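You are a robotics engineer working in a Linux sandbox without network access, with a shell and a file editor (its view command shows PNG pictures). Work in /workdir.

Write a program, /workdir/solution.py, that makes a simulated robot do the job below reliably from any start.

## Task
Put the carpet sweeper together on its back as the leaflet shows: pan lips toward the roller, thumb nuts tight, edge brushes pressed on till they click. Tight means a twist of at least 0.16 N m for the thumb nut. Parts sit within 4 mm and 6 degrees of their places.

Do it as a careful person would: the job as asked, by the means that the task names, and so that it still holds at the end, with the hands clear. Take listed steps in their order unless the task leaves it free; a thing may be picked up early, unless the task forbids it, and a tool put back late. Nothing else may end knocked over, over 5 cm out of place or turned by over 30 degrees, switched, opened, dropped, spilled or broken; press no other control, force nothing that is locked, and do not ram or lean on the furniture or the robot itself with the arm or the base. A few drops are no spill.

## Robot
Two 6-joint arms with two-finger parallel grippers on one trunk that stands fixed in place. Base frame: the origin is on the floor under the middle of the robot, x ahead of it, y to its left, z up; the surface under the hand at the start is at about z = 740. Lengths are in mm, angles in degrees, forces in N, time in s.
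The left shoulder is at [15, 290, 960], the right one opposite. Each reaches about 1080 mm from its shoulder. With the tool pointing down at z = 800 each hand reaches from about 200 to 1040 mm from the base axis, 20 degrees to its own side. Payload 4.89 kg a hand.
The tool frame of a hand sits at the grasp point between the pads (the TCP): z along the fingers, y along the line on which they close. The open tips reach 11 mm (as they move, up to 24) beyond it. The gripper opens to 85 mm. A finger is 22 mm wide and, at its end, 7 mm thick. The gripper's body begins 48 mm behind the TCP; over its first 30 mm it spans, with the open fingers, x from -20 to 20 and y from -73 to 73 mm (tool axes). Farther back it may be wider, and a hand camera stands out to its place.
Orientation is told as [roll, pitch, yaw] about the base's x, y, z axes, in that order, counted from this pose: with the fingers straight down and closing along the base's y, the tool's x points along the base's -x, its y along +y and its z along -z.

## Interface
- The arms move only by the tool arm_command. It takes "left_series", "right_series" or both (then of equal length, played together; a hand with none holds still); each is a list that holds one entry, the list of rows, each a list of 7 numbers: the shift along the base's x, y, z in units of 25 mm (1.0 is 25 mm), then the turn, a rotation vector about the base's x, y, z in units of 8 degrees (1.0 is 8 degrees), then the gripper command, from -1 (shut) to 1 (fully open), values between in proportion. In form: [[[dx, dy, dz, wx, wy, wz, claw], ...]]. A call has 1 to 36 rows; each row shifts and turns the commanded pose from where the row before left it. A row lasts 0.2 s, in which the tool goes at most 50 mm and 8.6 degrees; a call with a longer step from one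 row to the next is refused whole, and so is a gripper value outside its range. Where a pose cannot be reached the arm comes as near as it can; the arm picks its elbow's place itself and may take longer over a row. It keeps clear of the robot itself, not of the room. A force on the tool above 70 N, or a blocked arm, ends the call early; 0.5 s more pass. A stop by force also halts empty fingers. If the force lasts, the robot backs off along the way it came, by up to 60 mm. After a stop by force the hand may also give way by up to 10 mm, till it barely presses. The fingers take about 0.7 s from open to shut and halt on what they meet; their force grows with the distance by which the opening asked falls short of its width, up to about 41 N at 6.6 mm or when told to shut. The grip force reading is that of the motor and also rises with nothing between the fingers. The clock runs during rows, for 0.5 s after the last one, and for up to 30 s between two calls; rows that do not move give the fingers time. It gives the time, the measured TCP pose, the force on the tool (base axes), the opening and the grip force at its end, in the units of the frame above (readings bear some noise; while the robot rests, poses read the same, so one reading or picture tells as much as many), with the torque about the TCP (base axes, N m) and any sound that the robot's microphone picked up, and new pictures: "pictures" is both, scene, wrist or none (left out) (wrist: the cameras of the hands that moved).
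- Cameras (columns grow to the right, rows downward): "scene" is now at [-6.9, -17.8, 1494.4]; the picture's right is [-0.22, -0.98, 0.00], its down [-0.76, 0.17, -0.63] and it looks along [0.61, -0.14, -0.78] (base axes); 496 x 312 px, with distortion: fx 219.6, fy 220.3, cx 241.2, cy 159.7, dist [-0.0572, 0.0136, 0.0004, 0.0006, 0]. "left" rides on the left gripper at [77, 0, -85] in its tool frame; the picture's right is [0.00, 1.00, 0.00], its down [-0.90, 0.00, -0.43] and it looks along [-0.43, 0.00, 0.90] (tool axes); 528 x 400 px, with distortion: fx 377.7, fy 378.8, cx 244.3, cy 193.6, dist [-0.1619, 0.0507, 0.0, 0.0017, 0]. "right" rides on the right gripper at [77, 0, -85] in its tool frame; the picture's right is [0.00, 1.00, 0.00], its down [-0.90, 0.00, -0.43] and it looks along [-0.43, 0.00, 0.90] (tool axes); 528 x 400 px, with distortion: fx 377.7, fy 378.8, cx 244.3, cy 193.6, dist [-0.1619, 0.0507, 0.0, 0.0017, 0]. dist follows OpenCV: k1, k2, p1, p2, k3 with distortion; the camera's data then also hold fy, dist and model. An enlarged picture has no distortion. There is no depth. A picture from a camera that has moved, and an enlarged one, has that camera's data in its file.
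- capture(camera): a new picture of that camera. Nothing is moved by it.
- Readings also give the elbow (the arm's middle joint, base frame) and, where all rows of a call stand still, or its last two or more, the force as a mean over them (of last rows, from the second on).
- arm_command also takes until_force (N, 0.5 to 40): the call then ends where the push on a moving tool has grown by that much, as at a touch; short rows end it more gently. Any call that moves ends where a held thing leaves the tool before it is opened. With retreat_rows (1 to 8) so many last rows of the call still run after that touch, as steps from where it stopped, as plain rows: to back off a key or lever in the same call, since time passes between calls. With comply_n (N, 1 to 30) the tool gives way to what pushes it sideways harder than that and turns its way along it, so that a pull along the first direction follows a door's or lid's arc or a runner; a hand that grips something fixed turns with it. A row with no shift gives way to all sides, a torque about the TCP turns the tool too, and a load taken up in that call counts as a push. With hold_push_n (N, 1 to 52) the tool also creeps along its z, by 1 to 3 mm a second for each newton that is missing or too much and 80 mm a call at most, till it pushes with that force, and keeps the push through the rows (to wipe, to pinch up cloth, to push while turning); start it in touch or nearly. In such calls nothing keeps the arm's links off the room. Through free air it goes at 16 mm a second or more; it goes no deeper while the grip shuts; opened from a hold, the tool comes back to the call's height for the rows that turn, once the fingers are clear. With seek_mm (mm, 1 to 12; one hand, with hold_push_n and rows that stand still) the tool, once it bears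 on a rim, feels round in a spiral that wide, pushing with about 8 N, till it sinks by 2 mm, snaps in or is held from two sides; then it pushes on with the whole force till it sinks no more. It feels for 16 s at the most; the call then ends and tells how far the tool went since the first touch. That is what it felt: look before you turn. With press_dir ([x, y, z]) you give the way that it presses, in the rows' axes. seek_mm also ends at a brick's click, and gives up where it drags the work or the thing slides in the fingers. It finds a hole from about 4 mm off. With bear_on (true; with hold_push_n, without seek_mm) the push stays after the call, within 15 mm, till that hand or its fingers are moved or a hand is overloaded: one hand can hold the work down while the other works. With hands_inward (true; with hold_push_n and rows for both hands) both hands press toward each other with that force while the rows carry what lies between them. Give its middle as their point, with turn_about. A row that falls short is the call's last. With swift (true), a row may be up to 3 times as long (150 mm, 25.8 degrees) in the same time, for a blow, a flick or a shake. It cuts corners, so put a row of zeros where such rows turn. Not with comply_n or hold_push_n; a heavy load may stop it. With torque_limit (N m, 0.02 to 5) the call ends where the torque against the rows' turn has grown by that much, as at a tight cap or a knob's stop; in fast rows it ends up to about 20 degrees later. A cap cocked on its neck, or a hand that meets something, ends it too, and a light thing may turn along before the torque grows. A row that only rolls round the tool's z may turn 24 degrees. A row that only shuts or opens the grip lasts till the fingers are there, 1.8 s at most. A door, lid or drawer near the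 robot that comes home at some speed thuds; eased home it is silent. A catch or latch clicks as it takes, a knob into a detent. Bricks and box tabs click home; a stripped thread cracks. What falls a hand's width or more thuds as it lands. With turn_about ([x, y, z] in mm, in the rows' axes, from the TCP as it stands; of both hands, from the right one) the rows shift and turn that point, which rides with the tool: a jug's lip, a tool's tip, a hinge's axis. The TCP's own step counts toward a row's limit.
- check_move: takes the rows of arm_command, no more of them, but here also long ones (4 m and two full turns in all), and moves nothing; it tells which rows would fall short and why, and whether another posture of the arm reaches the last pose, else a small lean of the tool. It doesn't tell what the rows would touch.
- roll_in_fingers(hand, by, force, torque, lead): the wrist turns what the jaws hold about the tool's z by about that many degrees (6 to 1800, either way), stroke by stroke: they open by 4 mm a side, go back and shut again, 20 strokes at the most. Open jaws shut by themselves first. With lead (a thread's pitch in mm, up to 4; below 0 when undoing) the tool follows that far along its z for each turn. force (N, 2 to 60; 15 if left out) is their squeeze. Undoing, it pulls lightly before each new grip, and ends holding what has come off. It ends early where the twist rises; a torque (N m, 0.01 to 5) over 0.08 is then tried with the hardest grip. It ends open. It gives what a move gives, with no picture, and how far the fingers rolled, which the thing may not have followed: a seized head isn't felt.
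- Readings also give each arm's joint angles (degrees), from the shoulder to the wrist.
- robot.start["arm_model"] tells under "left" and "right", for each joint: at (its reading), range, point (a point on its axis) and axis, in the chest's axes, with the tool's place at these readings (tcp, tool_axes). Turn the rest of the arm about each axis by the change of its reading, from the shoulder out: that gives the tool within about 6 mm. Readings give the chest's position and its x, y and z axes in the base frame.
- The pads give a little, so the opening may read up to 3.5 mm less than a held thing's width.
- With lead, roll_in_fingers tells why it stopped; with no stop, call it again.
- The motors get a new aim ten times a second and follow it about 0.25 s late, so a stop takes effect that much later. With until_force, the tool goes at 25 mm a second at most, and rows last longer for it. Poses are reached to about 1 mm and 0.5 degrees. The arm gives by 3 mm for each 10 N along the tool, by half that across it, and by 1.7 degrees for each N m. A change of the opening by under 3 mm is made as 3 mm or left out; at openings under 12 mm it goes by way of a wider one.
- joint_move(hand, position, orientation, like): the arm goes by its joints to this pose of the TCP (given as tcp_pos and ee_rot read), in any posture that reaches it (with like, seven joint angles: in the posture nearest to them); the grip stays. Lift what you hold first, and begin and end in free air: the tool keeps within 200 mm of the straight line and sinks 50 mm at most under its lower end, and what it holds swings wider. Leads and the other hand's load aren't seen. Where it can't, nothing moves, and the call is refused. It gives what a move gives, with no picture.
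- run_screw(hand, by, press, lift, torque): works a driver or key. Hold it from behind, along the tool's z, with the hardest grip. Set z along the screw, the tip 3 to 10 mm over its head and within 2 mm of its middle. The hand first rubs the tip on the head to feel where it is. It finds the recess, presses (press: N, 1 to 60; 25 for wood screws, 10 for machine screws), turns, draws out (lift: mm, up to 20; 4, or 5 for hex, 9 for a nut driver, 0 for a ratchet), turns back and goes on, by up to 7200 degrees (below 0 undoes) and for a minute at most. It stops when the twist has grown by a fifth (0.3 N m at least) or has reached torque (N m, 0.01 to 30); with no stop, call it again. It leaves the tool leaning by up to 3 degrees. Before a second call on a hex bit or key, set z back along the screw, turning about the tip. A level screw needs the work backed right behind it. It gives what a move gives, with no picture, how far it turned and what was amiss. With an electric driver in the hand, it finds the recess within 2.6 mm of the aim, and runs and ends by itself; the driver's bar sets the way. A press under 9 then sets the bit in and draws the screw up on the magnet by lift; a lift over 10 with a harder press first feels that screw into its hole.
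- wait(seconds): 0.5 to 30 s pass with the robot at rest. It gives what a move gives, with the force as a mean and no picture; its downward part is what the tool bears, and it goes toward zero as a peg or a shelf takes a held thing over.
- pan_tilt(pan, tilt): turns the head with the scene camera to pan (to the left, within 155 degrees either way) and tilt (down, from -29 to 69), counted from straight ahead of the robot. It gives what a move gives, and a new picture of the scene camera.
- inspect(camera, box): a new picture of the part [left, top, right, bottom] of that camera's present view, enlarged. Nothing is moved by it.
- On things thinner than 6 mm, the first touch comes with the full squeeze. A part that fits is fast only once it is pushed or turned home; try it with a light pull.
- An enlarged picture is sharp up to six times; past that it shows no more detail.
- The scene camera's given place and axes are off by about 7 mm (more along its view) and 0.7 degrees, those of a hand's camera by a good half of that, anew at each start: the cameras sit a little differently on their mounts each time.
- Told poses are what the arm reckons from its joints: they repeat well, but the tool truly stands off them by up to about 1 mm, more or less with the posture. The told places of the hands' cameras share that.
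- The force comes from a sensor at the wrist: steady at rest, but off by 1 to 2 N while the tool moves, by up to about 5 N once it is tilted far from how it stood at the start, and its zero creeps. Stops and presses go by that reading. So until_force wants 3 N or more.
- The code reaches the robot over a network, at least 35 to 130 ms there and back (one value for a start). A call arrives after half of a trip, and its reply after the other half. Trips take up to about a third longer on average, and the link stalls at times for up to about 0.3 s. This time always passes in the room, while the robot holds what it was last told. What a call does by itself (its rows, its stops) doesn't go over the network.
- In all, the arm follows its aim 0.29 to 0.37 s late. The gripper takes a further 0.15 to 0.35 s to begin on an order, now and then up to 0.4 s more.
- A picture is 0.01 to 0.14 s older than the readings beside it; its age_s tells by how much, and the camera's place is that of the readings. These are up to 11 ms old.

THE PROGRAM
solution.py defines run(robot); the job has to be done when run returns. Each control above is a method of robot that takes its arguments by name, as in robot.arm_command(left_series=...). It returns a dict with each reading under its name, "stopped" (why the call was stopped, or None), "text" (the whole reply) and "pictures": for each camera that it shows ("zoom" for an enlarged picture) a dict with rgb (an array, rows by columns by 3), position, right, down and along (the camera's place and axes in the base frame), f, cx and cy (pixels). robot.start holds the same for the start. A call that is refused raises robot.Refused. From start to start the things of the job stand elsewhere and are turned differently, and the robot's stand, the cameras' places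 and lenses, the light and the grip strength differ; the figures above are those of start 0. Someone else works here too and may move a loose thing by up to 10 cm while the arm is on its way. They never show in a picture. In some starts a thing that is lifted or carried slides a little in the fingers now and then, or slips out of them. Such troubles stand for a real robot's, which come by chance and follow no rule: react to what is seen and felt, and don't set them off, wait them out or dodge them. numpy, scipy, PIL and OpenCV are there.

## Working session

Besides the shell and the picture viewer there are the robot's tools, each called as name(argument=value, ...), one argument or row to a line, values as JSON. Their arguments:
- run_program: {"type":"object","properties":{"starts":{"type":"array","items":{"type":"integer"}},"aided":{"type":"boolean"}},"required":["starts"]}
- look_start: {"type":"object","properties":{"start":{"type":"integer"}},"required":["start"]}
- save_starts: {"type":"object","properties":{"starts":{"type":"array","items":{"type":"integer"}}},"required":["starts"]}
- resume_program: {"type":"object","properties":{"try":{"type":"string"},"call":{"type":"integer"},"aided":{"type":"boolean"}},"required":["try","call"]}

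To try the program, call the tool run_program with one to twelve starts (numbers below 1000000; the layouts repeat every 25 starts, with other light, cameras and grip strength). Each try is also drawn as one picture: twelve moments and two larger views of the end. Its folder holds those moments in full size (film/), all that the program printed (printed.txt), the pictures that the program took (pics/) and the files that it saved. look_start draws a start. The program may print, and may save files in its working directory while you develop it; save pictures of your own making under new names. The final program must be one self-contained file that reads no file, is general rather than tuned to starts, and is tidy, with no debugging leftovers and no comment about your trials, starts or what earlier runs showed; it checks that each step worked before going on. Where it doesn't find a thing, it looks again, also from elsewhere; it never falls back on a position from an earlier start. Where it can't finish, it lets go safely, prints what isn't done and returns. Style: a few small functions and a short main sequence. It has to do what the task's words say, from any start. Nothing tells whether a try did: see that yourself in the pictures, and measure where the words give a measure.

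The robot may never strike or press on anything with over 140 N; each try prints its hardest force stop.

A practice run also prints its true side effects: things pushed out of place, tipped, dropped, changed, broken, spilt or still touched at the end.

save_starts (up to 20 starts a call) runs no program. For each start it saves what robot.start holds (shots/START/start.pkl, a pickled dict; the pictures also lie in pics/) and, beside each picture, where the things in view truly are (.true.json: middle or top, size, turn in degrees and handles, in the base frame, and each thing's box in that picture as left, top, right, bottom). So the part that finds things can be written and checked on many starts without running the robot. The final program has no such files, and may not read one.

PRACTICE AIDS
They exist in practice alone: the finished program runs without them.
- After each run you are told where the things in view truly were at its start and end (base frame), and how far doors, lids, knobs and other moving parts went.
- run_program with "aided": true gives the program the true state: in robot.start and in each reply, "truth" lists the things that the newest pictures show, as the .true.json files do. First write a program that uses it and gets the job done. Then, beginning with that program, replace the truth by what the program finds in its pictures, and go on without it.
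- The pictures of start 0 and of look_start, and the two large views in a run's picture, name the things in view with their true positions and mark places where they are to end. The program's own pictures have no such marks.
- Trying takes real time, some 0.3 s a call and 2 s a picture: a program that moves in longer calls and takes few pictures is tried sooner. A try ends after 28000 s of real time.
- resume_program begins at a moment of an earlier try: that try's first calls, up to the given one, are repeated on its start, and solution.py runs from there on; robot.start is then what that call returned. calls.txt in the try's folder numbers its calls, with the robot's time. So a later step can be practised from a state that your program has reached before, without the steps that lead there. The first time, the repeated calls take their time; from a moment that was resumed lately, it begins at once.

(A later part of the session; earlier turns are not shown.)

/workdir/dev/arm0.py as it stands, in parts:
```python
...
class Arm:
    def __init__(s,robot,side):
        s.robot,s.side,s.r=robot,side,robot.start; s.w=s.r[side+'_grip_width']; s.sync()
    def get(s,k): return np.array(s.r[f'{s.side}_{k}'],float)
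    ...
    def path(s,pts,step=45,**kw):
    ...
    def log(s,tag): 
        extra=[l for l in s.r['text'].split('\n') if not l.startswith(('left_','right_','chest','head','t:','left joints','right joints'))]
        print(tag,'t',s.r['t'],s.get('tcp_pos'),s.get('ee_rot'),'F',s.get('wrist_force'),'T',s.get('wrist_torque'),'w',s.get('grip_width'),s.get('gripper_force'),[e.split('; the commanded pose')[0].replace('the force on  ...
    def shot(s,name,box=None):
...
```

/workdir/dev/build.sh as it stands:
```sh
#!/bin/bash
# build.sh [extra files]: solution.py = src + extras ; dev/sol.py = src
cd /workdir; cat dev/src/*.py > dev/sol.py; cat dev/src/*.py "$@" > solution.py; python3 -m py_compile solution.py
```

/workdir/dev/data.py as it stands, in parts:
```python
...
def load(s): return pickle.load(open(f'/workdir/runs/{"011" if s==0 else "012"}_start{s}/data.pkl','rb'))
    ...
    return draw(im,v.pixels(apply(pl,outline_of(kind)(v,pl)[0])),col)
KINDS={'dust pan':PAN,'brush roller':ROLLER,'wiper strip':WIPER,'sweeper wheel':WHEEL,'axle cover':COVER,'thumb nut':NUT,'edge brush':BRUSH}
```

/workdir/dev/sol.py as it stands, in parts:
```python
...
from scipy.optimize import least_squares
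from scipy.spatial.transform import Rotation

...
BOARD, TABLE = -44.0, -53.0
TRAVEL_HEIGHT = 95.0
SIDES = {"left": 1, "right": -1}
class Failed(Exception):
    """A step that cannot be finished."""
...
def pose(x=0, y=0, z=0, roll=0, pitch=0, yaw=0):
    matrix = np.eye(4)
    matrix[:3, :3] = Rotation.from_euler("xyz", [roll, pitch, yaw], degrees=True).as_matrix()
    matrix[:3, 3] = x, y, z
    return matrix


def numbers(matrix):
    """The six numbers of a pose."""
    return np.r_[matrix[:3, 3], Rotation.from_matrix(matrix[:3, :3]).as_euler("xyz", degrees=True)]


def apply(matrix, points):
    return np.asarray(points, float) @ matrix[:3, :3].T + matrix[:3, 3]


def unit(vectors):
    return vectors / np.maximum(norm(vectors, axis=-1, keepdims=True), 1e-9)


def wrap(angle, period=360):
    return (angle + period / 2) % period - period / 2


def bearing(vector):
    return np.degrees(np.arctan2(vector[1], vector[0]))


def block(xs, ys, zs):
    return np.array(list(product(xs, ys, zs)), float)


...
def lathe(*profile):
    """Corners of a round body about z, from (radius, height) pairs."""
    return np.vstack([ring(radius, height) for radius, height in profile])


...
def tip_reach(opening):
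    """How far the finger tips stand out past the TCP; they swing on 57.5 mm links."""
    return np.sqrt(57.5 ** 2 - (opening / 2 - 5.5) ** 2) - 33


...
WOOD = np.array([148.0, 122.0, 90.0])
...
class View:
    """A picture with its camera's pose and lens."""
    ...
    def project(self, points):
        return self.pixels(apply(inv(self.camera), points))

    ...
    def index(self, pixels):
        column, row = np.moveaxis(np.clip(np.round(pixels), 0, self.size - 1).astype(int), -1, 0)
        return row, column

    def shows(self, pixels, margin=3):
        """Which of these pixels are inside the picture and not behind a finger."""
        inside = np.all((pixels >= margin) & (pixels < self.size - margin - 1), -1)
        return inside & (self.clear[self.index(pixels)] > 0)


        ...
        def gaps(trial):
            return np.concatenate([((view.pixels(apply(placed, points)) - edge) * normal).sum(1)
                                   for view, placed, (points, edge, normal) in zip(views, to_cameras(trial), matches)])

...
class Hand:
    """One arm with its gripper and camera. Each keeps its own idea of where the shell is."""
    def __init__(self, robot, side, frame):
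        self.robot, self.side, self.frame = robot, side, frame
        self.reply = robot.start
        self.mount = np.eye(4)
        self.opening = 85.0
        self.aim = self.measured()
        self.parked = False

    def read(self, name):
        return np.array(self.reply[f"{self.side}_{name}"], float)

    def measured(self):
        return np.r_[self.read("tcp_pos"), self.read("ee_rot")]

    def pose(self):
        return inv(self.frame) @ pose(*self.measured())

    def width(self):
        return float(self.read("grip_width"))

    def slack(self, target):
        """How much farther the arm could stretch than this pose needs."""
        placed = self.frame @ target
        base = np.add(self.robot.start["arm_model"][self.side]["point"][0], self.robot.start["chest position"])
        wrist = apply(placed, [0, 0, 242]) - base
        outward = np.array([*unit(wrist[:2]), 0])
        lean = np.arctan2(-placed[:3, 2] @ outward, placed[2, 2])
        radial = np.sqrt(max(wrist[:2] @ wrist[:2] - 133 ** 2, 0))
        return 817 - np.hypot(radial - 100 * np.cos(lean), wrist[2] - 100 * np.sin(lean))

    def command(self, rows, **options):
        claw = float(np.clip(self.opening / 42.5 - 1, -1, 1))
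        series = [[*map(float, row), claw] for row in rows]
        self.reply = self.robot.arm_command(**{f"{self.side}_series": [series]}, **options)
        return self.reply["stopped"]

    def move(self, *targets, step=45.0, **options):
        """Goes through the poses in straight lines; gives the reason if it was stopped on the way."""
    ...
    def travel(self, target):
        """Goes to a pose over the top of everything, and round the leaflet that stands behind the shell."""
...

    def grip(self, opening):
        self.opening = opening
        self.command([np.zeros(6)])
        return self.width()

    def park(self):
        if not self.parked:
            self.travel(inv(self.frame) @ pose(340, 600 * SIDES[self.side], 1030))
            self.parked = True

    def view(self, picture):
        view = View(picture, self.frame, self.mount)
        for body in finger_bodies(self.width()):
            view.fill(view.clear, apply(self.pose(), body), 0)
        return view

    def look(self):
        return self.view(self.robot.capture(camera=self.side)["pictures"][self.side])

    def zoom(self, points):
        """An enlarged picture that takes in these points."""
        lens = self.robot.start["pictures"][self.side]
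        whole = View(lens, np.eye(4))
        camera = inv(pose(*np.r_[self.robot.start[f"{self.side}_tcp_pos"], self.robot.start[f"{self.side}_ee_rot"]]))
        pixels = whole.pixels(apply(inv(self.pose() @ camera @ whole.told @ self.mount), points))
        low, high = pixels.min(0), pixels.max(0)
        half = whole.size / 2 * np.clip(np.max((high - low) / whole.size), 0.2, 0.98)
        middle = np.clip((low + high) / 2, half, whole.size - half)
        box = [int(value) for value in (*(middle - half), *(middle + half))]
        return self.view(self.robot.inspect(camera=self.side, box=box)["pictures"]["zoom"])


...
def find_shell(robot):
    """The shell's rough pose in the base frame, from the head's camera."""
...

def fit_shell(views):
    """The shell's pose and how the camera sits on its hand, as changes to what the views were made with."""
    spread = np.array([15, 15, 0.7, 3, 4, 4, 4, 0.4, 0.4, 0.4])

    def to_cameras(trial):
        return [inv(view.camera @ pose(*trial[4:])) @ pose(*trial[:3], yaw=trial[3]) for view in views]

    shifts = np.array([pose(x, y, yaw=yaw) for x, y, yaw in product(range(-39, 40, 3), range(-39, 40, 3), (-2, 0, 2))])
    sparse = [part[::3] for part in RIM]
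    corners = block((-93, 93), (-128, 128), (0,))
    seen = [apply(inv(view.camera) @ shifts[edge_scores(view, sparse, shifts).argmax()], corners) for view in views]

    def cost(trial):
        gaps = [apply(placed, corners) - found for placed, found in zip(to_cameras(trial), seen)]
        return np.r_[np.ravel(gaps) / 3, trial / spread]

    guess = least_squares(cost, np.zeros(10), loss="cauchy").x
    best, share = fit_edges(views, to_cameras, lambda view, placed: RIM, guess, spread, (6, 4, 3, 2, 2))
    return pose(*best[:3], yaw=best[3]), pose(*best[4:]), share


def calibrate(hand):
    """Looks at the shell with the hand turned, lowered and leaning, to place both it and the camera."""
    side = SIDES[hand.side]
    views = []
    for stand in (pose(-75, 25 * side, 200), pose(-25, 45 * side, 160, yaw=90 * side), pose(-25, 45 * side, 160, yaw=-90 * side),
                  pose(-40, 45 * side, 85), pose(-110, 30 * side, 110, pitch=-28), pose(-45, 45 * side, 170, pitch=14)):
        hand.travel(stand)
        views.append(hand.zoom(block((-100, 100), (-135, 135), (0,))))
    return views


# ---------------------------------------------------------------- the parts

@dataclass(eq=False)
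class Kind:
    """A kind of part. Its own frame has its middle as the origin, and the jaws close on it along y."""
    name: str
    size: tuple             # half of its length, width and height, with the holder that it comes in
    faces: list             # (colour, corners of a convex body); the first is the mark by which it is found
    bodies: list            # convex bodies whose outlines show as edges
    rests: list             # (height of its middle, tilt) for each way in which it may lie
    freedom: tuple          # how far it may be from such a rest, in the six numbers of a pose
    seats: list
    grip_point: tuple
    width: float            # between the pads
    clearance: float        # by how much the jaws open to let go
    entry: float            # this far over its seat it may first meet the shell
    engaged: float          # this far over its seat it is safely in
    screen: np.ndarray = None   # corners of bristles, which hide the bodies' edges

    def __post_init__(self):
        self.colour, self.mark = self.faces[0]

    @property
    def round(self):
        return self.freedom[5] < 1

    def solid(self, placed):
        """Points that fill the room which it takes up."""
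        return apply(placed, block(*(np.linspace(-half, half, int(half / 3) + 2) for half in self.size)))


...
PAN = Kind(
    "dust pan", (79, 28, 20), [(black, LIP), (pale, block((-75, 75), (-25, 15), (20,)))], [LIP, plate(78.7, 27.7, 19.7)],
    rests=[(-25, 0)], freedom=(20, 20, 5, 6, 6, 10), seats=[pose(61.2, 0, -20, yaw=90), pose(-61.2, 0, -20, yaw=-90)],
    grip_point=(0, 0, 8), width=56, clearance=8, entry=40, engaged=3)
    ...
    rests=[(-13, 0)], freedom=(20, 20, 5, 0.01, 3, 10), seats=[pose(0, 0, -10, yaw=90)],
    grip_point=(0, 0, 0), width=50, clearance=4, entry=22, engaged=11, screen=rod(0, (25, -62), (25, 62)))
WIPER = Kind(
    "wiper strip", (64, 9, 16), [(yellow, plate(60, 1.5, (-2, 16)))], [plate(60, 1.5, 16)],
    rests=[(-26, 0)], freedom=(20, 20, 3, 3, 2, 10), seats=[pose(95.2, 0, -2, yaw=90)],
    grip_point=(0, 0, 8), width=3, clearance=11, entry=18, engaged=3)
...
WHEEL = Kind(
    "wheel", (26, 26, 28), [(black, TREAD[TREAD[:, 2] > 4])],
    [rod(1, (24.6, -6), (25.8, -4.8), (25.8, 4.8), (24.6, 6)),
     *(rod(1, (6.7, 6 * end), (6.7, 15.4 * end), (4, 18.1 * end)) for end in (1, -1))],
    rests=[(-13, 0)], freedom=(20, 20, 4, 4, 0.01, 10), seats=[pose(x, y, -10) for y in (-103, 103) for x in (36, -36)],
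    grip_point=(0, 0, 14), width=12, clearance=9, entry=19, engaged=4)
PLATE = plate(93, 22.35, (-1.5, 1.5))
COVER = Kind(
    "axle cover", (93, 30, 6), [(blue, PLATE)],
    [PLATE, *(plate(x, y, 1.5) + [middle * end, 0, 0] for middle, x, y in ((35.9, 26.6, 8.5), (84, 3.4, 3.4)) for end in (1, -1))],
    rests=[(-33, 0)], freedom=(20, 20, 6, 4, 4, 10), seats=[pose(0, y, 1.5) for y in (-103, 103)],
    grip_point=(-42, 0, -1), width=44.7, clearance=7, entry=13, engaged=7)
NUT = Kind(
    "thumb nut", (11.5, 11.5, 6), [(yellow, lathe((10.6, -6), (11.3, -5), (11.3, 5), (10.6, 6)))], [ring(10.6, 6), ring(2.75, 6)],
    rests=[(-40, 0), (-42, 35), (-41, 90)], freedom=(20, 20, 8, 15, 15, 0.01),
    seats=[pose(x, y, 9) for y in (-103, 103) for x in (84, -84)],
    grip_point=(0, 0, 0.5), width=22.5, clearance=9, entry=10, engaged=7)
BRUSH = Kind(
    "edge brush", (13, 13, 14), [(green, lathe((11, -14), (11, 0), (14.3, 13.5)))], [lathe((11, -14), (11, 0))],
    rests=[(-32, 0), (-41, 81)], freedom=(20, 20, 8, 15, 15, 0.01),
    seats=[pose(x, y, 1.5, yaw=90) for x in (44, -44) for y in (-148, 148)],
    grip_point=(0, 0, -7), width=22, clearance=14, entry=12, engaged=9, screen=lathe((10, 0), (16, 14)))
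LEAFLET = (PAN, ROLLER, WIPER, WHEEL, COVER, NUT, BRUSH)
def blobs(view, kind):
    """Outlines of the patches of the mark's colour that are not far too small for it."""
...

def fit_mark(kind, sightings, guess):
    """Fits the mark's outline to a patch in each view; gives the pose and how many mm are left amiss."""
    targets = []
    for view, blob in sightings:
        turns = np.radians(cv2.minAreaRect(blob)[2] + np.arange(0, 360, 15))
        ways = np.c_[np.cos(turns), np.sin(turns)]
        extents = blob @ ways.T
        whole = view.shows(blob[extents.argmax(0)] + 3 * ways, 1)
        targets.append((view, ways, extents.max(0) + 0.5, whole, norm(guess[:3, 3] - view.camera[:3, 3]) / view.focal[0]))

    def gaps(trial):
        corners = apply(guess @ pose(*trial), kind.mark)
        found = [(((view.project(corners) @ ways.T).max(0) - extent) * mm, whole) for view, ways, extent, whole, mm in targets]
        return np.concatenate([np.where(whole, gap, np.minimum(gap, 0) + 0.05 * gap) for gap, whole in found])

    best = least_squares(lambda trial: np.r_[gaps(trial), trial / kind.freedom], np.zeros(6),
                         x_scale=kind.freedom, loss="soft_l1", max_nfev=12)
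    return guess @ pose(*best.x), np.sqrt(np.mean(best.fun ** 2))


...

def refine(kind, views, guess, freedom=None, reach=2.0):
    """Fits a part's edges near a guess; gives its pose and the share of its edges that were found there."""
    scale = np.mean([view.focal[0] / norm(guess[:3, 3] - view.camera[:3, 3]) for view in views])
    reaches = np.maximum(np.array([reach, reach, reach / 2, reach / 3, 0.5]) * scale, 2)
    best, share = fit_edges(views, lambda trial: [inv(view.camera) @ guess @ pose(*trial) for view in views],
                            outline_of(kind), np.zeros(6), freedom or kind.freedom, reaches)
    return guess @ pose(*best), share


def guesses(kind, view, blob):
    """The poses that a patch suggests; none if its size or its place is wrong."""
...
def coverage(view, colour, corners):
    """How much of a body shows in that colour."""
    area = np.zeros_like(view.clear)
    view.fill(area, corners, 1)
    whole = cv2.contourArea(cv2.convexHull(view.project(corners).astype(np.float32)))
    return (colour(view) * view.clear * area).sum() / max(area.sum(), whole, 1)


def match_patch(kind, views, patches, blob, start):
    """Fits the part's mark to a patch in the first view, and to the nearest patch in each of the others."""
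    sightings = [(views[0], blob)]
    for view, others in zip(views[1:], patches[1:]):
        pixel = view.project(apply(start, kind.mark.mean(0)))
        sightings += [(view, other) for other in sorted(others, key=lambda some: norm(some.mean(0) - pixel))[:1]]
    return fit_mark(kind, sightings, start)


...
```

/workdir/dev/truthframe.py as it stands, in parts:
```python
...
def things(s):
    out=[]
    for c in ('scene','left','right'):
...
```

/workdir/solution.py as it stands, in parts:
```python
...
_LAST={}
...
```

```bash
cd /workdir/dev; python3 - <<'E'
p='src/10_base.py'; s=open(p).read()
s=s.replace("from scipy.spatial.transform import Rotation","from scipy.spatial import cKDTree\nfrom scipy.spatial.transform import Rotation")
s=s.replace("TRAVEL_HEIGHT = 95.0","TRAVEL_HEIGHT = 90.0")
s=s.replace('''def block(''','''def tilt(placed):
    return np.degrees(np.arccos(np.clip(placed[2, 2], -1, 1)))


def apart(first, second):
    """Distance between two poses as seen from above."""
    return norm(first[:2, 3] - second[:2, 3])


def block(''')
open(p,'w').write(s)

p='src/50_parts.py'; s=open(p).read()
s=s.replace("[lathe((11, -14), (11, 0))],\n    rests","[],\n    rests")
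s=s.replace("    screen: np.ndarray = None","    tolerance: float = 2.3  # mm by which a patch may differ from the mark\n    screen: np.ndarray = None")
s=s.replace("entry=10, engaged=7)","entry=10, engaged=7, tolerance=0.95)").replace("entry=19, engaged=4)","entry=19, engaged=4, tolerance=1.4)")
s=s.replace("def fit_mark(kind, sightings, guess):","def fit_mark(kind, sightings, guess, freedom):")
s=s.replace('''    best = least_squares(lambda trial: np.r_[gaps(trial), trial / kind.freedom], np.zeros(6),
                         x_scale=kind.freedom, loss="soft_l1", max_nfev=12)''','''    best = least_squares(lambda trial: np.r_[gaps(trial), trial / freedom], np.zeros(6),
                         x_scale=freedom, loss="soft_l1", max_nfev=12)''')
s=s.replace("def refine(kind, views, guess, freedom=None, reach=2.0):","def fit_outline(kind, views, guess, freedom, reach):").replace("freedom or kind.freedom","freedom")
a=s.index('def match_patch')
s=s[:a]+'''def nearest_patches(kind, views, patches, placed):
    sightings = []
    for view, some in zip(views, patches):
        pixel = view.project(apply(placed, kind.mark.mean(0)))
        sightings += [(view, blob) for blob in sorted(some, key=lambda blob: norm(blob.mean(0) - pixel))[:1]]
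    return sightings


def find_parts(kind, views, near=None):
    """The poses of the parts of this kind that the views show, the best match first."""
    patches = [blobs(view, kind) for view in views]
    found = []
    for blob in patches[0]:
        fits = [fit_mark(kind, [(views[0], blob)] + nearest_patches(kind, views[1:], patches[1:], start), start, kind.freedom)
                for start in guesses(kind, views[0], blob) if near is None or apart(start, near) < 45]
        fits = [(placed, amiss) for placed, amiss in fits if amiss < kind.tolerance
                and all(coverage(views[0], colour, apply(placed, corners)) > 0.45 for colour, corners in kind.faces)]
        found += sorted(fits, key=lambda fit: fit[1])[:1]
    return [placed for placed, _ in sorted(found, key=lambda fit: fit[1])]


def refine(kind, views, guess, freedom, reach=2.5):
    """The exact pose of a part that is close to a guess; None if it is not there."""
    if kind.bodies:
        placed, share = fit_outline(kind, views, guess, freedom, reach)
        return placed if share > kind.evidence else None
    sightings = nearest_patches(kind, views, [blobs(view, kind) for view in views], guess)
    placed, amiss = fit_mark(kind, sightings, guess, freedom) if sightings else (None, np.inf)
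    return placed if amiss < kind.tolerance else None


'''
s=s.replace("    tolerance: float = 2.3","    evidence: float = 0.4   # share of its edges that has to show\n    tolerance: float = 2.3")
s=s.replace("entry=22, engaged=11,","entry=22, engaged=11, evidence=0.25,")
open(p,'w').write(s)

p='src/30_hand.py'; s=open(p).read()
s=s.replace('''        self.mount = np.eye(4)
''','''        self.mount, self.wood = np.eye(4), WOOD
''')
s=s.replace("view = View(picture, self.frame, self.mount)","view = View(picture, self.frame, self.mount, self.wood)")
s=s.replace('''    def grip(self, opening):''','''    def feel(self, target, force=5):
        """Goes straight to a pose, gently; False if something is in the way."""
        for _ in range(5):
            before = self.pose()
            stopped = self.move(target, step=4, until_force=force)
            if not stopped or norm(self.pose()[:3, 3] - target[:3, 3]) < 2.5:
                return True
            if norm(self.pose()[:3, 3] - before[:3, 3]) < 1 or "left the tool" in stopped:
                break
        return False

    def visit(self, stand):
        """Goes to a place to look from, or as near as the arm reaches."""
        homeward = unit((apply(inv(self.frame), self.base()) - stand[:3, 3]) * [1, 1, 0])
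        self.opening = 85
        self.travel(pose(*homeward * 1.15 * max(0, 20 - self.slack(stand))) @ stand)

    def grip(self, opening):''')
s=s.replace('''    def slack(self, target):''','''    def base(self):
        return np.add(self.robot.start["arm_model"][self.side]["point"][0], self.robot.start["chest position"])

    def slack(self, target):''')
s=s.replace('''        base = np.add(self.robot.start["arm_model"][self.side]["point"][0], self.robot.start["chest position"])
        wrist = apply(placed, [0, 0, 242]) - base''','''        wrist = apply(placed, [0, 0, 242]) - self.base()''')
s=s.replace('''            self.travel(inv(self.frame) @ pose(340''','''            self.opening = 85
            self.travel(inv(self.frame) @ pose(340''')
open(p,'w').write(s)

p='src/40_shell.py'; s=open(p).read()
s=s[:s.index('def calibrate')]+'''def calibrate(hand):
    """Looks at the shell with the hand turned, lowered and leaning, to place both it and the camera."""
    side = SIDES[hand.side]
    stands = [pose(-75, 25 * side, 200), pose(-25, 45 * side, 160, yaw=90 * side), pose(-25, 45 * side, 160, yaw=-90 * side),
              pose(-40, 45 * side, 85), pose(-110, 30 * side, 110, pitch=-28), pose(-45, 45 * side, 170, pitch=14)]
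    for _ in range(3):
        views = []
        for stand in stands:
            hand.visit(stand)
            views.append(hand.zoom(block((-100, 100), (-135, 135), (0,))))
        shift, mount, share = fit_shell(views)
        if share > 0.4:
            hand.frame, hand.mount = hand.frame @ shift, mount
            return
        stands = [pose(-10, 15 * side, 25) @ stand for stand in stands]
    raise Failed("the shell's rim could not be made out")


def balance_colours(hand):
    """Takes the board's wood as the measure for this camera's colours."""
    hand.visit(pose(-200, 100 * SIDES[hand.side], 230))
    view = hand.look()
    pixels = view.project(block(np.arange(-225, -100, 8), np.arange(-390, 390, 8), (BOARD,)))
    hand.wood = np.median(view.smooth[view.index(pixels[view.shows(pixels)])], 0) + 3


def ground(points):
    """Height of the table, the board or the shell under these points."""
    x, y = points[..., 0], points[..., 1]
    return np.select([(abs(x) < 94) & (abs(y) < 129), (abs(x + 58) < 174) & (abs(y) < 420)], [0, BOARD], TABLE)


'''
open(p,'w').write(s)
E
cat > src/60_bench.py <<'E'
# ---------------------------------------------------------------- what lies where

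SURVEY = [("left", pose(0, 290, 230)), ("left", pose(-200, 220, 230)),
          ("right", pose(-200, -20, 230)), ("right", pose(-200, -240, 230)), ("right", pose(0, -290, 230))]
SHELL = np.vstack([block(np.linspace(-99, 99, 34), np.linspace(-129, 129, 44), np.linspace(BOARD, 0, 8)),
                   block(np.r_[-58:-29:7, 30:59:7], np.r_[-161:-128:8, 129:162:8], (-20, -12))])


class Bench:
    """The two hands, and what is known of the things before them."""

    def __init__(self, robot):
        frame = find_shell(robot)
        self.hands = {side: Hand(robot, side, frame) for side in SIDES}
        self.loose = {kind: [] for kind in LEAFLET}
        self.fitted = []
        self.holders = [SHELL]
        self.surveys = 0

    def use(self, side):
        for hand in self.hands.values():
            if hand.side != side:
                hand.park()
        return self.hands[side]

    def survey(self, kinds):
        """Looks over the whole board for loose parts, from other places each time."""
        shift = (pose(), pose(50, 70, 10), pose(90, -70, 0), pose(-20, 130, -20))[self.surveys % 4]
        self.surveys += 1
        views = []
        for side, stand in SURVEY:
            hand = self.use(side)
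            hand.visit(shift @ stand)
            views.append(hand.look())
        for kind in kinds:
            found = [(apart(placed, view.camera), placed) for view in views for placed in find_parts(kind, [view])]
            taken = [seat for fitted, seat in self.fitted if fitted is kind]
            self.loose[kind] = []
            for _, placed in sorted(found, key=lambda sighting: sighting[0]):
                if all(apart(placed, other) > (21 if kind.round else 30) for other in taken + self.loose[kind]):
                    self.loose[kind].append(placed)

    def clutter(self):
        return cKDTree(np.vstack(self.holders + [kind.solid(placed) for kind in LEAFLET for placed in self.loose[kind]]))


def look_closely(hand, kind, placed):
    """Two enlarged views of a place, from either side of it."""
    length, heading = 2 * kind.size[0], 0 if kind.round else wrap(numbers(placed)[5], 180)
    views = []
    for turn in sorted((heading - 28, heading + 28), key=lambda yaw: abs(yaw - numbers(hand.pose())[5])):
        hand.visit(pose(*placed[:3, 3], yaw=turn) @ pose(min(0, 62 - length / 2), 0, max(85, 0.56 * length)))
        views.append(hand.zoom(apply(placed, block(*((-half - 18, half + 18) for half in kind.size)))))
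    return views


def locate(hand, kind, rough):
    """The exact pose of the part that was seen about there; None if it is gone."""
    views = look_closely(hand, kind, rough)
    for placed in sorted(find_parts(kind, views, near=rough), key=lambda placed: apart(placed, rough)):
        exact = placed if kind.round and tilt(placed) > 50 else refine(kind, views, placed, kind.freedom)
        if exact is not None:
            return exact
    return None


def sits(hand, kind, seat):
    """Whether the part is seen to lie in its seat."""
    placed = refine(kind, look_closely(hand, kind, seat), seat, kind.freedom)
    return placed is not None and norm(placed[:3, 3] - seat[:3, 3]) < 3.5 and tilt(placed) < 5


E
cat > src/70_plan.py <<'E'
# ---------------------------------------------------------------- choosing a grip

@dataclass
class Plan:
    cost: float
    hand: Hand
    part: np.ndarray
    grasp: np.ndarray       # the hand's pose in the part's frame
    seat: np.ndarray        # None if the part has to be set down and taken anew


def awkwardness(hand, target):
    """A price for a pose of the hand; infinite where the arm's reach, its wrist or its camera rule it out."""
    _, _, height, roll, pitch, yaw = numbers(target)
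    if abs(yaw) > 121 or abs(roll) > 16 or not -25 < pitch < 49:
        return np.inf
    slack = min(hand.slack(target), hand.slack(pose(z=TRAVEL_HEIGHT - height) @ target))
    return np.inf if slack < 10 else 0.5 * max(0, 60 - slack) + 0.05 * abs(yaw) + 0.5 * abs(roll) - 0.01 * slack


def crowding(clutter, target, opening):
    """A price for how near the open fingers and the camera come to other things."""
    fingers = block((-11, 0, 11), (opening / 2, opening / 2 + 7, opening / 2 + 13), np.r_[3:40:9] - tip_reach(opening))
    body = np.vstack([fingers, fingers * [1, -1, 1], block((-100, -70, -35, 0, 35), (-35, 0, 35), (65, 95)),
                      block((-40, 40), (-40, 40), (130, 170))])
    return 6 * max(0, 12 - clutter.query(apply(target, body), distance_upper_bound=20)[0].min())


def at_rest(kind, placed):
    """The pose without the small tilt that is only noise; a round part's x axis is laid along its tilt."""
    if tilt(placed) < (8 if kind.round else 2.5):
        return pose(*placed[:3, 3], yaw=0 if kind.round else numbers(placed)[5])
    return pose(*placed[:3, 3], pitch=tilt(placed), yaw=bearing(placed[:3, 2])) if kind.round else placed


def grasps(kind, part):
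    """Grips that keep the finger tips off the ground: (price, spin about the part's z, hand pose, is it square on)."""
    spins = range(0, 360, 30) if kind.round and tilt(part) == 0 else (0, 180)
    leans = range(-168, 169, 12) if kind.round and tilt(part) else (0,) if kind.round else (0, 12, -12, 24, -24)
    tips = block(np.linspace(-11.5, 11.5, 7), (-kind.width / 2 - 4, kind.width / 2 + 4), (-tip_reach(kind.width),))
    for spin, lean, shift in product(spins, leans, (0, -3.5, 3.5) if kind.round else (0,)):
        grasp = pose(yaw=spin) @ pose(*kind.grip_point, pitch=lean) @ pose(shift, 0, tip_reach(kind.width) - 4)
        corners = apply(part @ grasp, tips)
        lift = max(0, np.max(ground(corners) + 1.5 - corners[:, 2])) if kind.round else 0
        yield 0.7 * abs(lean) + 2 * abs(shift) + 8 * lift, spin, grasp @ pose(z=lift), lean == shift == 0


def plan_for(hands, clutter, kind, part, seat):
    """The cheapest way for one of the hands to bring this part to this seat."""
    part = at_rest(kind, part)
    plans = [Plan(np.inf, None, part, None, None)]
    for (price, spin, grasp, square), hand in product(grasps(kind, part), hands):
        cost = price + awkwardness(hand, part @ grasp)
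        if cost < np.inf:
            cost += crowding(clutter, part @ grasp, kind.width + 12)
            if kind not in (WIPER, WHEEL):
                plans.append(Plan(cost + 120, hand, part, grasp, None))
            if square or kind is not NUT:
                for turn in (0,) if kind is PAN else (-spin, 180 - spin):
                    turned = seat @ pose(yaw=turn)
                    plans.append(Plan(cost + awkwardness(hand, turned @ grasp), hand, part, grasp, turned))
    return min(plans, key=lambda plan: plan.cost)


def choose(bench, kind, seat):
    """Takes the handiest loose part off the list and looks at it closely; None if it is no longer there."""
    loose, plans = bench.loose[kind], []
    for _ in range(len(loose)):
        part = loose.pop(0)
        plans.append(plan_for(bench.hands.values(), bench.clutter(), kind, part, seat))
        loose.append(part)
    best = int(np.argmin([plan.cost for plan in plans]))
    rough = loose.pop(best)
    if plans[best].hand is None:
        return None
    hand = bench.use(plans[best].hand.side)
    part = locate(hand, kind, rough)
    if part is None:
        return None
    plan = plan_for(bench.hands.values(), bench.clutter(), kind, part, seat)
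    same = plan_for([hand], bench.clutter(), kind, part, seat)
    return None if plan.hand is None else same if same.cost < plan.cost + 30 else plan


E
cat > src/80_handle.py <<'E'
# ---------------------------------------------------------------- handling

SEARCH = [(0, 0), (0.9, 0), (-0.9, 0), (0, 0.9), (0, -0.9), (1, 1), (-1, 1), (-1, -1), (1, -1),
          (2, 0), (-2, 0), (0, 2), (0, -2), (1.8, 1.8), (-1.8, 1.8), (-1.8, -1.8), (1.8, -1.8)]


def holds(hand, kind):
    return abs(hand.width() - kind.width) < min(4, kind.width / 2)


def let_go(hand, kind):
    """Opens the jaws a little and draws the hand back along its fingers."""
    hand.grip(kind.width + kind.clearance)
    hand.move(hand.pose() @ pose(z=40), step=12)


def pick_up(hand, kind, target):
    hand.opening = kind.width + 12 + 6 * (kind is BRUSH)
    hand.travel(target @ pose(z=2 * kind.size[2] + 8))
    if hand.feel(target):
        hand.grip(0)
        if holds(hand, kind):
            hand.move(pose(z=45) @ hand.pose(), step=12)
            return holds(hand, kind)
    let_go(hand, kind)
    return False


def pose_in_hand(hand, kind, held):
    """Where the part is in the hand, by a picture; None if it is not seen near where it was gripped."""
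    guess = hand.pose() @ held
    view = hand.zoom(apply(guess, block(*((-half - 8, half + 8) for half in kind.size))))
    spin = pose(yaw=-numbers(held)[5]) if kind.round else np.eye(4)
    placed = refine(kind, [view], guess @ spin, np.minimum(kind.freedom, (4, 1, 3, 0.5, 4, 0.5)), reach=3.5)
    return None if placed is None else inv(hand.pose()) @ placed @ inv(spin)


def insert(hand, kind, seat, held):
    """Lowers the part into its seat, and feels around for it where it catches; True once it is in."""
    for x, y in SEARCH:
        target = pose(x, y) @ seat @ inv(held)
        height = kind.entry + 4 if x == y == 0 else (hand.pose() @ held)[2, 3] - seat[2, 3] + 3
        hand.move(pose(z=height) @ target, step=10)
        hand.feel(pose(z=-1.5) @ target)
        if not holds(hand, kind):
            return False
        if (hand.pose() @ held)[2, 3] - seat[2, 3] < kind.engaged:
            return True
    return False


def set_down(bench, hand, kind, held):
    """Stands the part on a free spot of the board that both hands can reach."""
    clutter, lean = bench.clutter(), numbers(inv(held))[4]
    grip = pose(pitch=np.clip(lean, -24, 46) - lean) @ pose(yaw=-numbers(inv(held))[5]) @ inv(held)
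    options = []
    for x, y, yaw in product(range(-195, 100, 25), range(-350, 351, 25), (0, 90, -90)):
        spot = pose(x, y, BOARD + kind.size[2], yaw=yaw)
        room = clutter.query(kind.solid(spot)[::5], distance_upper_bound=50)[0].min()
        if room > 12 and np.all(ground(kind.solid(spot)) == BOARD):
            cost = 3 * max(0, 32 - room) + 0.03 * apart(spot, hand.pose()) + awkwardness(hand, spot @ grip)
            cost += crowding(clutter, spot @ grip, kind.width + 20)
            options.append((cost + sum(min(awkwardness(other, spot), 60) for other in bench.hands.values()), spot))
    spot = min(options, key=lambda option: option[0])[1]
    hand.travel(pose(z=25) @ spot @ grip)
    hand.feel(pose(z=-6) @ spot @ grip, force=4)
    let_go(hand, kind)
    bench.loose[kind].append(spot)


def screw_on(hand, seat):
    """Runs the nut down its stud; True once it is tight at the foot of it."""
    for _ in range(5):
        hand.reply = hand.robot.roll_in_fingers(hand=hand.side, by=1800, force=15, torque=0.25, lead=0.8)
        hand.aim = hand.measured()
        if "torque asked" in (hand.reply["stopped"] or ""):
            return True
    return False


def press_on(hand, seat):
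    """Presses the brush onto its peg; True if it clicked."""
    hand.command([np.zeros(6)] * 10, hold_push_n=48)
    hand.aim = hand.measured()
    return "click" in hand.reply["text"]


def carry_in(bench, plan, kind):
    """Takes the part to its seat and fastens it there; True if all went as it should."""
    hand = bench.use(plan.hand.side)
    if not pick_up(hand, kind, plan.part @ plan.grasp):
        return False
    held = inv(plan.grasp)
    if plan.seat is not None:
        hand.travel(pose(z=kind.entry + 22) @ plan.seat @ plan.grasp)
        if not holds(hand, kind):
            return False
        seen = pose_in_hand(hand, kind, held)
        held = held if seen is None else seen
        if insert(hand, kind, plan.seat, held):
            fastened = {NUT: screw_on, BRUSH: press_on}.get(kind, lambda *_: True)(hand, plan.seat)
            let_go(hand, kind)
            return fastened
    if holds(hand, kind):
        set_down(bench, hand, kind, held)
    return False


def fit_part(bench, kind, seat):
    for _ in range(9):
        if not bench.loose[kind]:
            bench.survey([kind])
        plan = choose(bench, kind, seat) if bench.loose[kind] else None
        if plan is not None:
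            done = carry_in(bench, plan, kind)
            if not kind.round:
                bench.holders.append(kind.solid(plan.part)) if kind is not PAN else None
            if done and sits(plan.hand, kind, seat):
                bench.fitted.append((kind, seat))
                return
    raise Failed(f"a {kind.name} could not be fitted")


def run(robot):
    bench = Bench(robot)
    for side in ("right", "left"):
        calibrate(bench.use(side))
        balance_colours(bench.use(side))
    bench.survey(LEAFLET)
    for kind in LEAFLET:
        for seat in kind.seats:
            fit_part(bench, kind, seat)
    for hand in bench.hands.values():
        hand.park()
E
cat > hook.py <<'E'


# ---- dev hooks
import pickle as _pickle, time as _time, traceback as _tb, os as _os
np.set_printoptions(precision=1, suppress=True, linewidth=200)
_T0=_time.time(); _LAST={'t':0,'n':0,'bench':None}; _LOG=open('log.txt','w'); OPT=dict(screw=True,kinds=None)
def DUMP(name, obj): _pickle.dump(obj, open(name+'.pkl','wb'))
def _fmt(o):
    if isinstance(o,np.ndarray): return str(numbers(o) if o.shape==(4,4) else o)
    if isinstance(o,(Kind,)): return o.name
    if isinstance(o,Hand): return o.side
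    if isinstance(o,Plan): return f'Plan({o.cost:.0f},{_fmt(o.hand)},part{_fmt(o.part)},grasp{_fmt(o.grasp)},seat{_fmt(o.seat)})'
    if isinstance(o,View): return f'v{o.n}'
    if isinstance(o,Bench): return ''
    if isinstance(o,(list,tuple)): return '('+','.join(_fmt(x) for x in o)+')'
    if isinstance(o,float): return f'{o:.2f}'
    return str(o)
def LOG(*a): print(f"{_LAST['t']:.0f}/{_LAST.get('c',0)}",*[_fmt(x) for x in a],file=_LOG,flush=True)
class Spy:
    def __init__(s,r): s.r=r; s.start=r.start; s.Refused=r.Refused
    def __getattr__(s,n):
        f=getattr(s.r,n)
        def g(**k):
            o=f(**k); _LAST['reply']=o; _LAST['c']=_LAST.get('c',0)+1
            if 't' in o:
                _LAST['t']=o['t']
                extra=[l.split('; the commanded pose')[0].replace('the force on the tool changed by as much as was asked','touch') for l in o['text'].split('\n') if l and not l.startswith(('left_','right_','chest','head','t:','left joints','right joints','truth'))]
                if extra:
                    side=k.get('hand') or ('left' if 'left_series' in k else 'right'); b=_LAST['bench']
                    LOG('      *',' | '.join(extra)[:400],inv(b.hands[side].frame)@pose(*o[side+'_tcp_pos'],*o[side+'_ee_rot']) if b else '','w',o[side+'_grip_width'],'F',np.array(o[side+'_wrist_force']))
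            return o
        return g
_view0=Hand.view
def _view(self,picture):
    v=_view0(self,picture); _LAST['n']+=1; v.n=_LAST['n']; _os.makedirs('views',exist_ok=True)
    DUMP(f'views/{v.n}',dict(picture=picture,frame=self.frame,mount=self.mount,wood=self.wood,measured=self.measured(),width=self.width(),truth=_LAST['reply'].get('truth'),side=self.side)); _LAST['hand']=self; return v
Hand.view=_view
_TN={'wheel':'sweeper wheel'}
def TRUTH(kind,P):
    T=[t for t in (_LAST['reply'].get('truth') or []) if t['name']==_TN.get(kind.name,kind.name)]
    if T and P is not None:
        F=inv(_LAST['hand'].frame); t=min(T,key=lambda t:norm(apply(F,t['centre'])-P[:3,3])); d=P[:3,3]-apply(F,t['centre'])
        return f"err{d} tilt{t['tilt']}" if norm(d)<40 else ''
    return ''
def _trace(name,indent,args=True):
    f=globals()[name]
    def g(*a,**k):
        r=f(*a,**k); K=[x for x in a if isinstance(x,Kind)]
        LOG(' '*indent+name,*([x for x in a if not isinstance(x,Bench)] if args else []),'->',r,TRUTH(K[0],r[0]) if name in('fit_outline',) else TRUTH(K[0],r) if name=='locate' else ''); return r
    globals()[name]=g
_fo=fit_outline
def fit_outline(kind,views,guess,freedom,reach):
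    r=_fo(kind,views,guess,freedom,reach); LOG('     outline',views,'moved',inv(guess)@r[0],'share',float(r[1]),TRUTH(kind,r[0])); return r
for _n,_i,_a in (('fit_shell',2,False),('locate',3,False),('sits',1,False),('choose',1,False),('pick_up',2,False),('pose_in_hand',2,False),('insert',2,False),('set_down',2,False),('screw_on',2,False),('press_on',2,False),('fit_part',0,True)): _trace(_n,_i,_a)
_B0=Bench.__init__
def _B(self,robot): _B0(self,robot); _LAST['bench']=self
Bench.__init__=_B
_S0=Bench.survey
def _S(self,kinds):
    _S0(self,kinds)
    for k in kinds: LOG('  survey',k,*[f'{np.round(p[:3,3]).astype(int)}t{tilt(p):.0f}' for p in self.loose[k]])
Bench.survey=_S
_run=run
def run(robot):
    global screw_on, LEAFLET
    if not OPT['screw']:
        screw_on=lambda *a: True; NUT.seats=[pose(z=5)@s for s in NUT.seats]; NUT.entry-=5; NUT.engaged-=5
    for k in LEAFLET:
        if OPT['kinds'] and k.name.split()[-1] not in OPT['kinds']: k.seats=[]
    try: _run(Spy(robot))
    except Exception as e: LOG(_tb.format_exc()); print('EXC',repr(e)[:200])
    b=_LAST['bench']; print('fitted',len(b.fitted) if b else 0,'real',round(_time.time()-_T0))
E
echo "OPT.update(screw=False)" > opt.py; ./build.sh dev/hook.py dev/opt.py; python3 -m pyflakes sol.py 2>/dev/null; python3 - <<'E'
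import sys; sys.path.insert(0,'/workdir/dev')
from data import *
import sol
C=pickle.load(open('/workdir/dev/cal.pkl','rb'))
# offline check of the planner on truth for all 20 layouts
class R: pass
for s in range(20):
    r=R(); r.start=pickle.load(open(f'/workdir/shots/{s}/start.pkl','rb')); T=truthframe.things(s); xy,yaw=truthframe.frame(T); F=pose(*xy,793,yaw=yaw)
    b=Bench.__new__(Bench); b.hands={k:Hand(r,k,F) for k in SIDES}; b.holders=[SHELL]; b.loose={k:[] for k in LEAFLET}
    for t in T:
        k=KINDS.get(t['name'])
        if k: P=inv(F)@pose(*t['centre'],yaw=t['yaw']+(90 if k in(WHEEL,COVER) else 0)); b.loose[k].append(pose(*P[:3,3],pitch=-t['tilt']) if k.round else P)
    out=[]; t0=time.time()
    for k in LEAFLET:
        for seat in k.seats:
            L=b.loose[k]; ps=[]
            for _ in range(len(L)):
                p=L.pop(0); ps.append(plan_for(b.hands.values(),b.clutter(),k,p,seat)); L.append(p)
            if not ps: continue
            i=int(np.argmin([p.cost for p in ps])); L.pop(i); p=ps[i]
            out.append(f"{k.name.split()[-1][:2]}{p.hand.side[0] if p.hand else '-'}{p.cost:.0f}"+('' if p.hand is None or abs(numbers(p.grasp)[4])<1 else f'/{numbers(p.grasp)[4]:.0f}')+('R' if p.seat is None else ''))
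    print(s,np.round(xy).astype(int),*out,round(time.time()-t0))
E
```

```text
0 [ 634 -159] par-1 par2 ror1 str1 whr-4 whl-3 whl-2 whl-3 cor16 col-0 nur-6 nur-7 nur-1 nul138/24R brr-3 brr-0 1
1 [ 620 -185] par2 par3 ror1 str1 whr-4 whr-5 whl-3 whl-3 cor16 col-1 nur-5 nur135/12R nul136/12R nul136/12R brr-4 brr-1 1
2 [ 615 -151] par1 par1 ror1 str1 whr-4 whr-4 whl-4 whl-4 cor13 col-1 nur-6 nur55 nur131/12R nul133/12R brr-3 brr160/60R 1
3 [589 163] pal5 par6 rol4 stl5 whl-7 whl-7 whl-7 whl-8 col13 col-5 nul-7 nul-7 nul-7 nul164/72R brl-2 brl-2 1
4 [712 -37] par4 par4 ror4 str4 whl4/-12 whl-3 whl-3 whl-4 col17 col-1 nur-3 nul-4 nul-2 nul57 brr-1 brl1 1
5 [614  46] par2 par3 ror3 str3 whl-5 whl-5 whl-5 whl-6 col16 col-3 nul-6 nul-6 nul-3 nul123/12R brr-3 brl-1 1
6 [610 -24] par2 par3 ror2 str2 whl-5 whl-5 whl-5 whl-6 col15 col-3 nul-5 nur-5 nul-6 nul56 brr-2 brl-1 1
7 [700 -97] par3 par3 ror3 str3 whl6/-12 whl-2 whl-2 whl-2 col21 col0 nur-4 nul-3 nul8 nul58 brr-2 brl1 1
8 [ 762 -136] par4 par4 ror4 str4 whr13/-24 whl14/-24 whl7/-12 whl6/-12 cor20 col1 nur-3 nur-4 nur29 nul10 brr-1 brr162/60R 1
9 [690  29] par5 par5 ror4 str7 whl-4 whl-4 whl-4 whl-4 col17 col-2 nur-3 nul-6 nul-0 nul56 brr0 brr161/60R 1
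10 [609 -93] par3 par3 ror2 str2 whr-4 whl-4 whl-4 whl-5 col16 col-2 nur-6 nur-7 nul-4 nul57 brr-2 brr155/60R 1
11 [702 -39] par5 par4 ror4 str4 whl5/-12 whl-3 whl-3 whl-4 col24 col-1 nur-2 nul-5 nul59 nul134/12R brr-1 brl1 1
12 [685 144] pal15/-12 par7 ror6 stl6 whl-5 whl-5 whl-5 whl-6 col21 col-3 nul-5 nul-0 nul124/12R nul134/12R brl-0 brl-1 1
13 [ 724 -130] par3 par3 ror3 str3 whr13/-24 whl6/-12 whl5 whl3 cor17 col1 nur-4 nur-2 nur0 nul-3 brr-2 brr3 1
14 [614 -44] par3 par3 ror2 str2 whl-4 whl-5 whl-5 whl-5 col16 col-3 nur-5 nur-6 nul-4 nul165/72R brr-2 brl-1 1
15 [ 619 -141] par3 par2 ror2 str2 whr-4 whr-4 whl-5 whl-4 cor16 col-2 nur-2 nur133/12R nul133/12R nul134/12R brr-2 brr161/60R 1
16 [674 158] pal15 par11 ror6 stl6 whl-5 whl-6 whl-5 whl-6 col17 col-3 nul-6 nul-6 nul-5 nul56 brl1 brr162/60R 1
17 [ 744 -148] par2 par4 ror3 str3 whr13/-12 whl12/-12 whl7/-12 whl6/-12 cor19 col1 nur-4 nur-5 nur68 nul126/12R brr-1 brr7 1
18 [ 585 -148] par-0 par1 ror1 str1 whr-5 whr-5 whl-4 whl-4 cor18 col-2 nur-5 nur-5 nul134/12R nul165/72R brr-5 brr-1 1
19 [705  28] par4 par5 ror5 stl9 whl-4 whl-4 whl-4 whl-4 col15 col-2 nur-3 nul58 nul59 nul125/12R brr-1 brl-0 1/workdir/dev/sol.py:794: UserWarning: Gimbal lock detected. Setting third angle to zero since it is not possible to uniquely determine all angles.
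  cost = price + awkwardness(hand, part @ grasp)
```

```bash
cd /workdir/dev; python3 - <<'E'
p='src/70_plan.py'; s=open(p).read()
s=s.replace("+ 8 * lift, spin, grasp @ pose(z=lift), lean == shift == 0","+ 10 * lift, spin, grasp @ pose(z=lift), lean == shift == 0 and lift < 2")
s=s.replace('''    _, _, height, roll, pitch, yaw = numbers(target)
''','''    if tilt(target) > 60:
        return np.inf
    _, _, height, roll, pitch, yaw = numbers(target)
''')
open(p,'w').write(s)
E
./build.sh dev/hook.py dev/opt.py
```

```text
(no output)
```

run_program(
  starts=[3],
  aided=true,
)

```text
start 3: the program ran to its end; ended at 591 s after 357 calls; force stops 0; side effects: none; picture: runs/013_start3/film.png
truly, at the start (base frame, mm): dust pan middle [728.0, -113.0, 769.0], turned -78.0 degrees; dust pan middle [638.0, -132.0, 769.0], turned -78.0 degrees; brush roller middle [548.0, -147.0, 780.0], turned -78.0 degrees; sweeper wheel middle [583.0, 531.0, 780.0], turned -78.0 degrees; sweeper wheel middle [604.0, 434.0, 780.0], turned -78.0 degrees; sweeper wheel middle [500.0, 513.0, 780.0], turned -78.0 degrees; sweeper wheel middle [521.0, 415.0, 780.0], turned -78.0 degrees; axle cover middle [422.0, 445.0, 760.0], turned 12.0 degrees; axle cover middle [344.0, 427.0, 760.0], turned 12.0 degrees; wiper strip middle [471.0, -169.0, 767.0], turned -78.0 degrees; thumb nut middle [435.0, 277.0, 755.0], turned -134.0 degrees; thumb nut middle [564.0, 369.0, 755.0], turned -128.0 degrees; thumb nut middle [516.0, 357.0, 755.0], turned 114.0 degrees; thumb nut middle [312.0, 295.0, 751.0], turned -81.0 degrees; edge brush middle [423.0, -48.0, 763.0], turned -16.0 degrees; edge brush middle [453.0, 158.0, 763.0], turned 101.0 degrees
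truly, at the end (base frame, mm): dust pan middle [646.0, 176.0, 773.0], turned -78.0 degrees; dust pan middle [529.0, 149.0, 773.0], turned 103.0 degrees; brush roller middle [587.0, 164.0, 783.0], turned -78.0 degrees; sweeper wheel middle [583.0, 531.0, 780.0], turned -78.0 degrees; sweeper wheel middle [604.0, 434.0, 780.0], turned -78.0 degrees; sweeper wheel middle [500.0, 513.0, 780.0], turned -78.0 degrees; sweeper wheel middle [521.0, 415.0, 780.0], turned -78.0 degrees; axle cover middle [422.0, 445.0, 760.0], turned 12.0 degrees; axle cover middle [344.0, 427.0, 760.0], turned 12.0 degrees; wiper strip middle [673.0, -40.0, 750.0], turned -168.0 degrees; thumb nut middle [435.0, 277.0, 755.0], turned -134.0 degrees; thumb nut middle [564.0, 369.0, 755.0], turned -128.0 degrees; thumb nut middle [516.0, 357.0, 755.0], turned 114.0 degrees; thumb nut middle [312.0, 295.0, 751.0], turned -81.0 degrees; edge brush middle [423.0, -48.0, 763.0], turned -16.0 degrees; edge brush middle [453.0, 158.0, 763.0], turned 101.0 degrees
EXC Failed('a wiper strip could not be fitted')
fitted 3 real 1084
```

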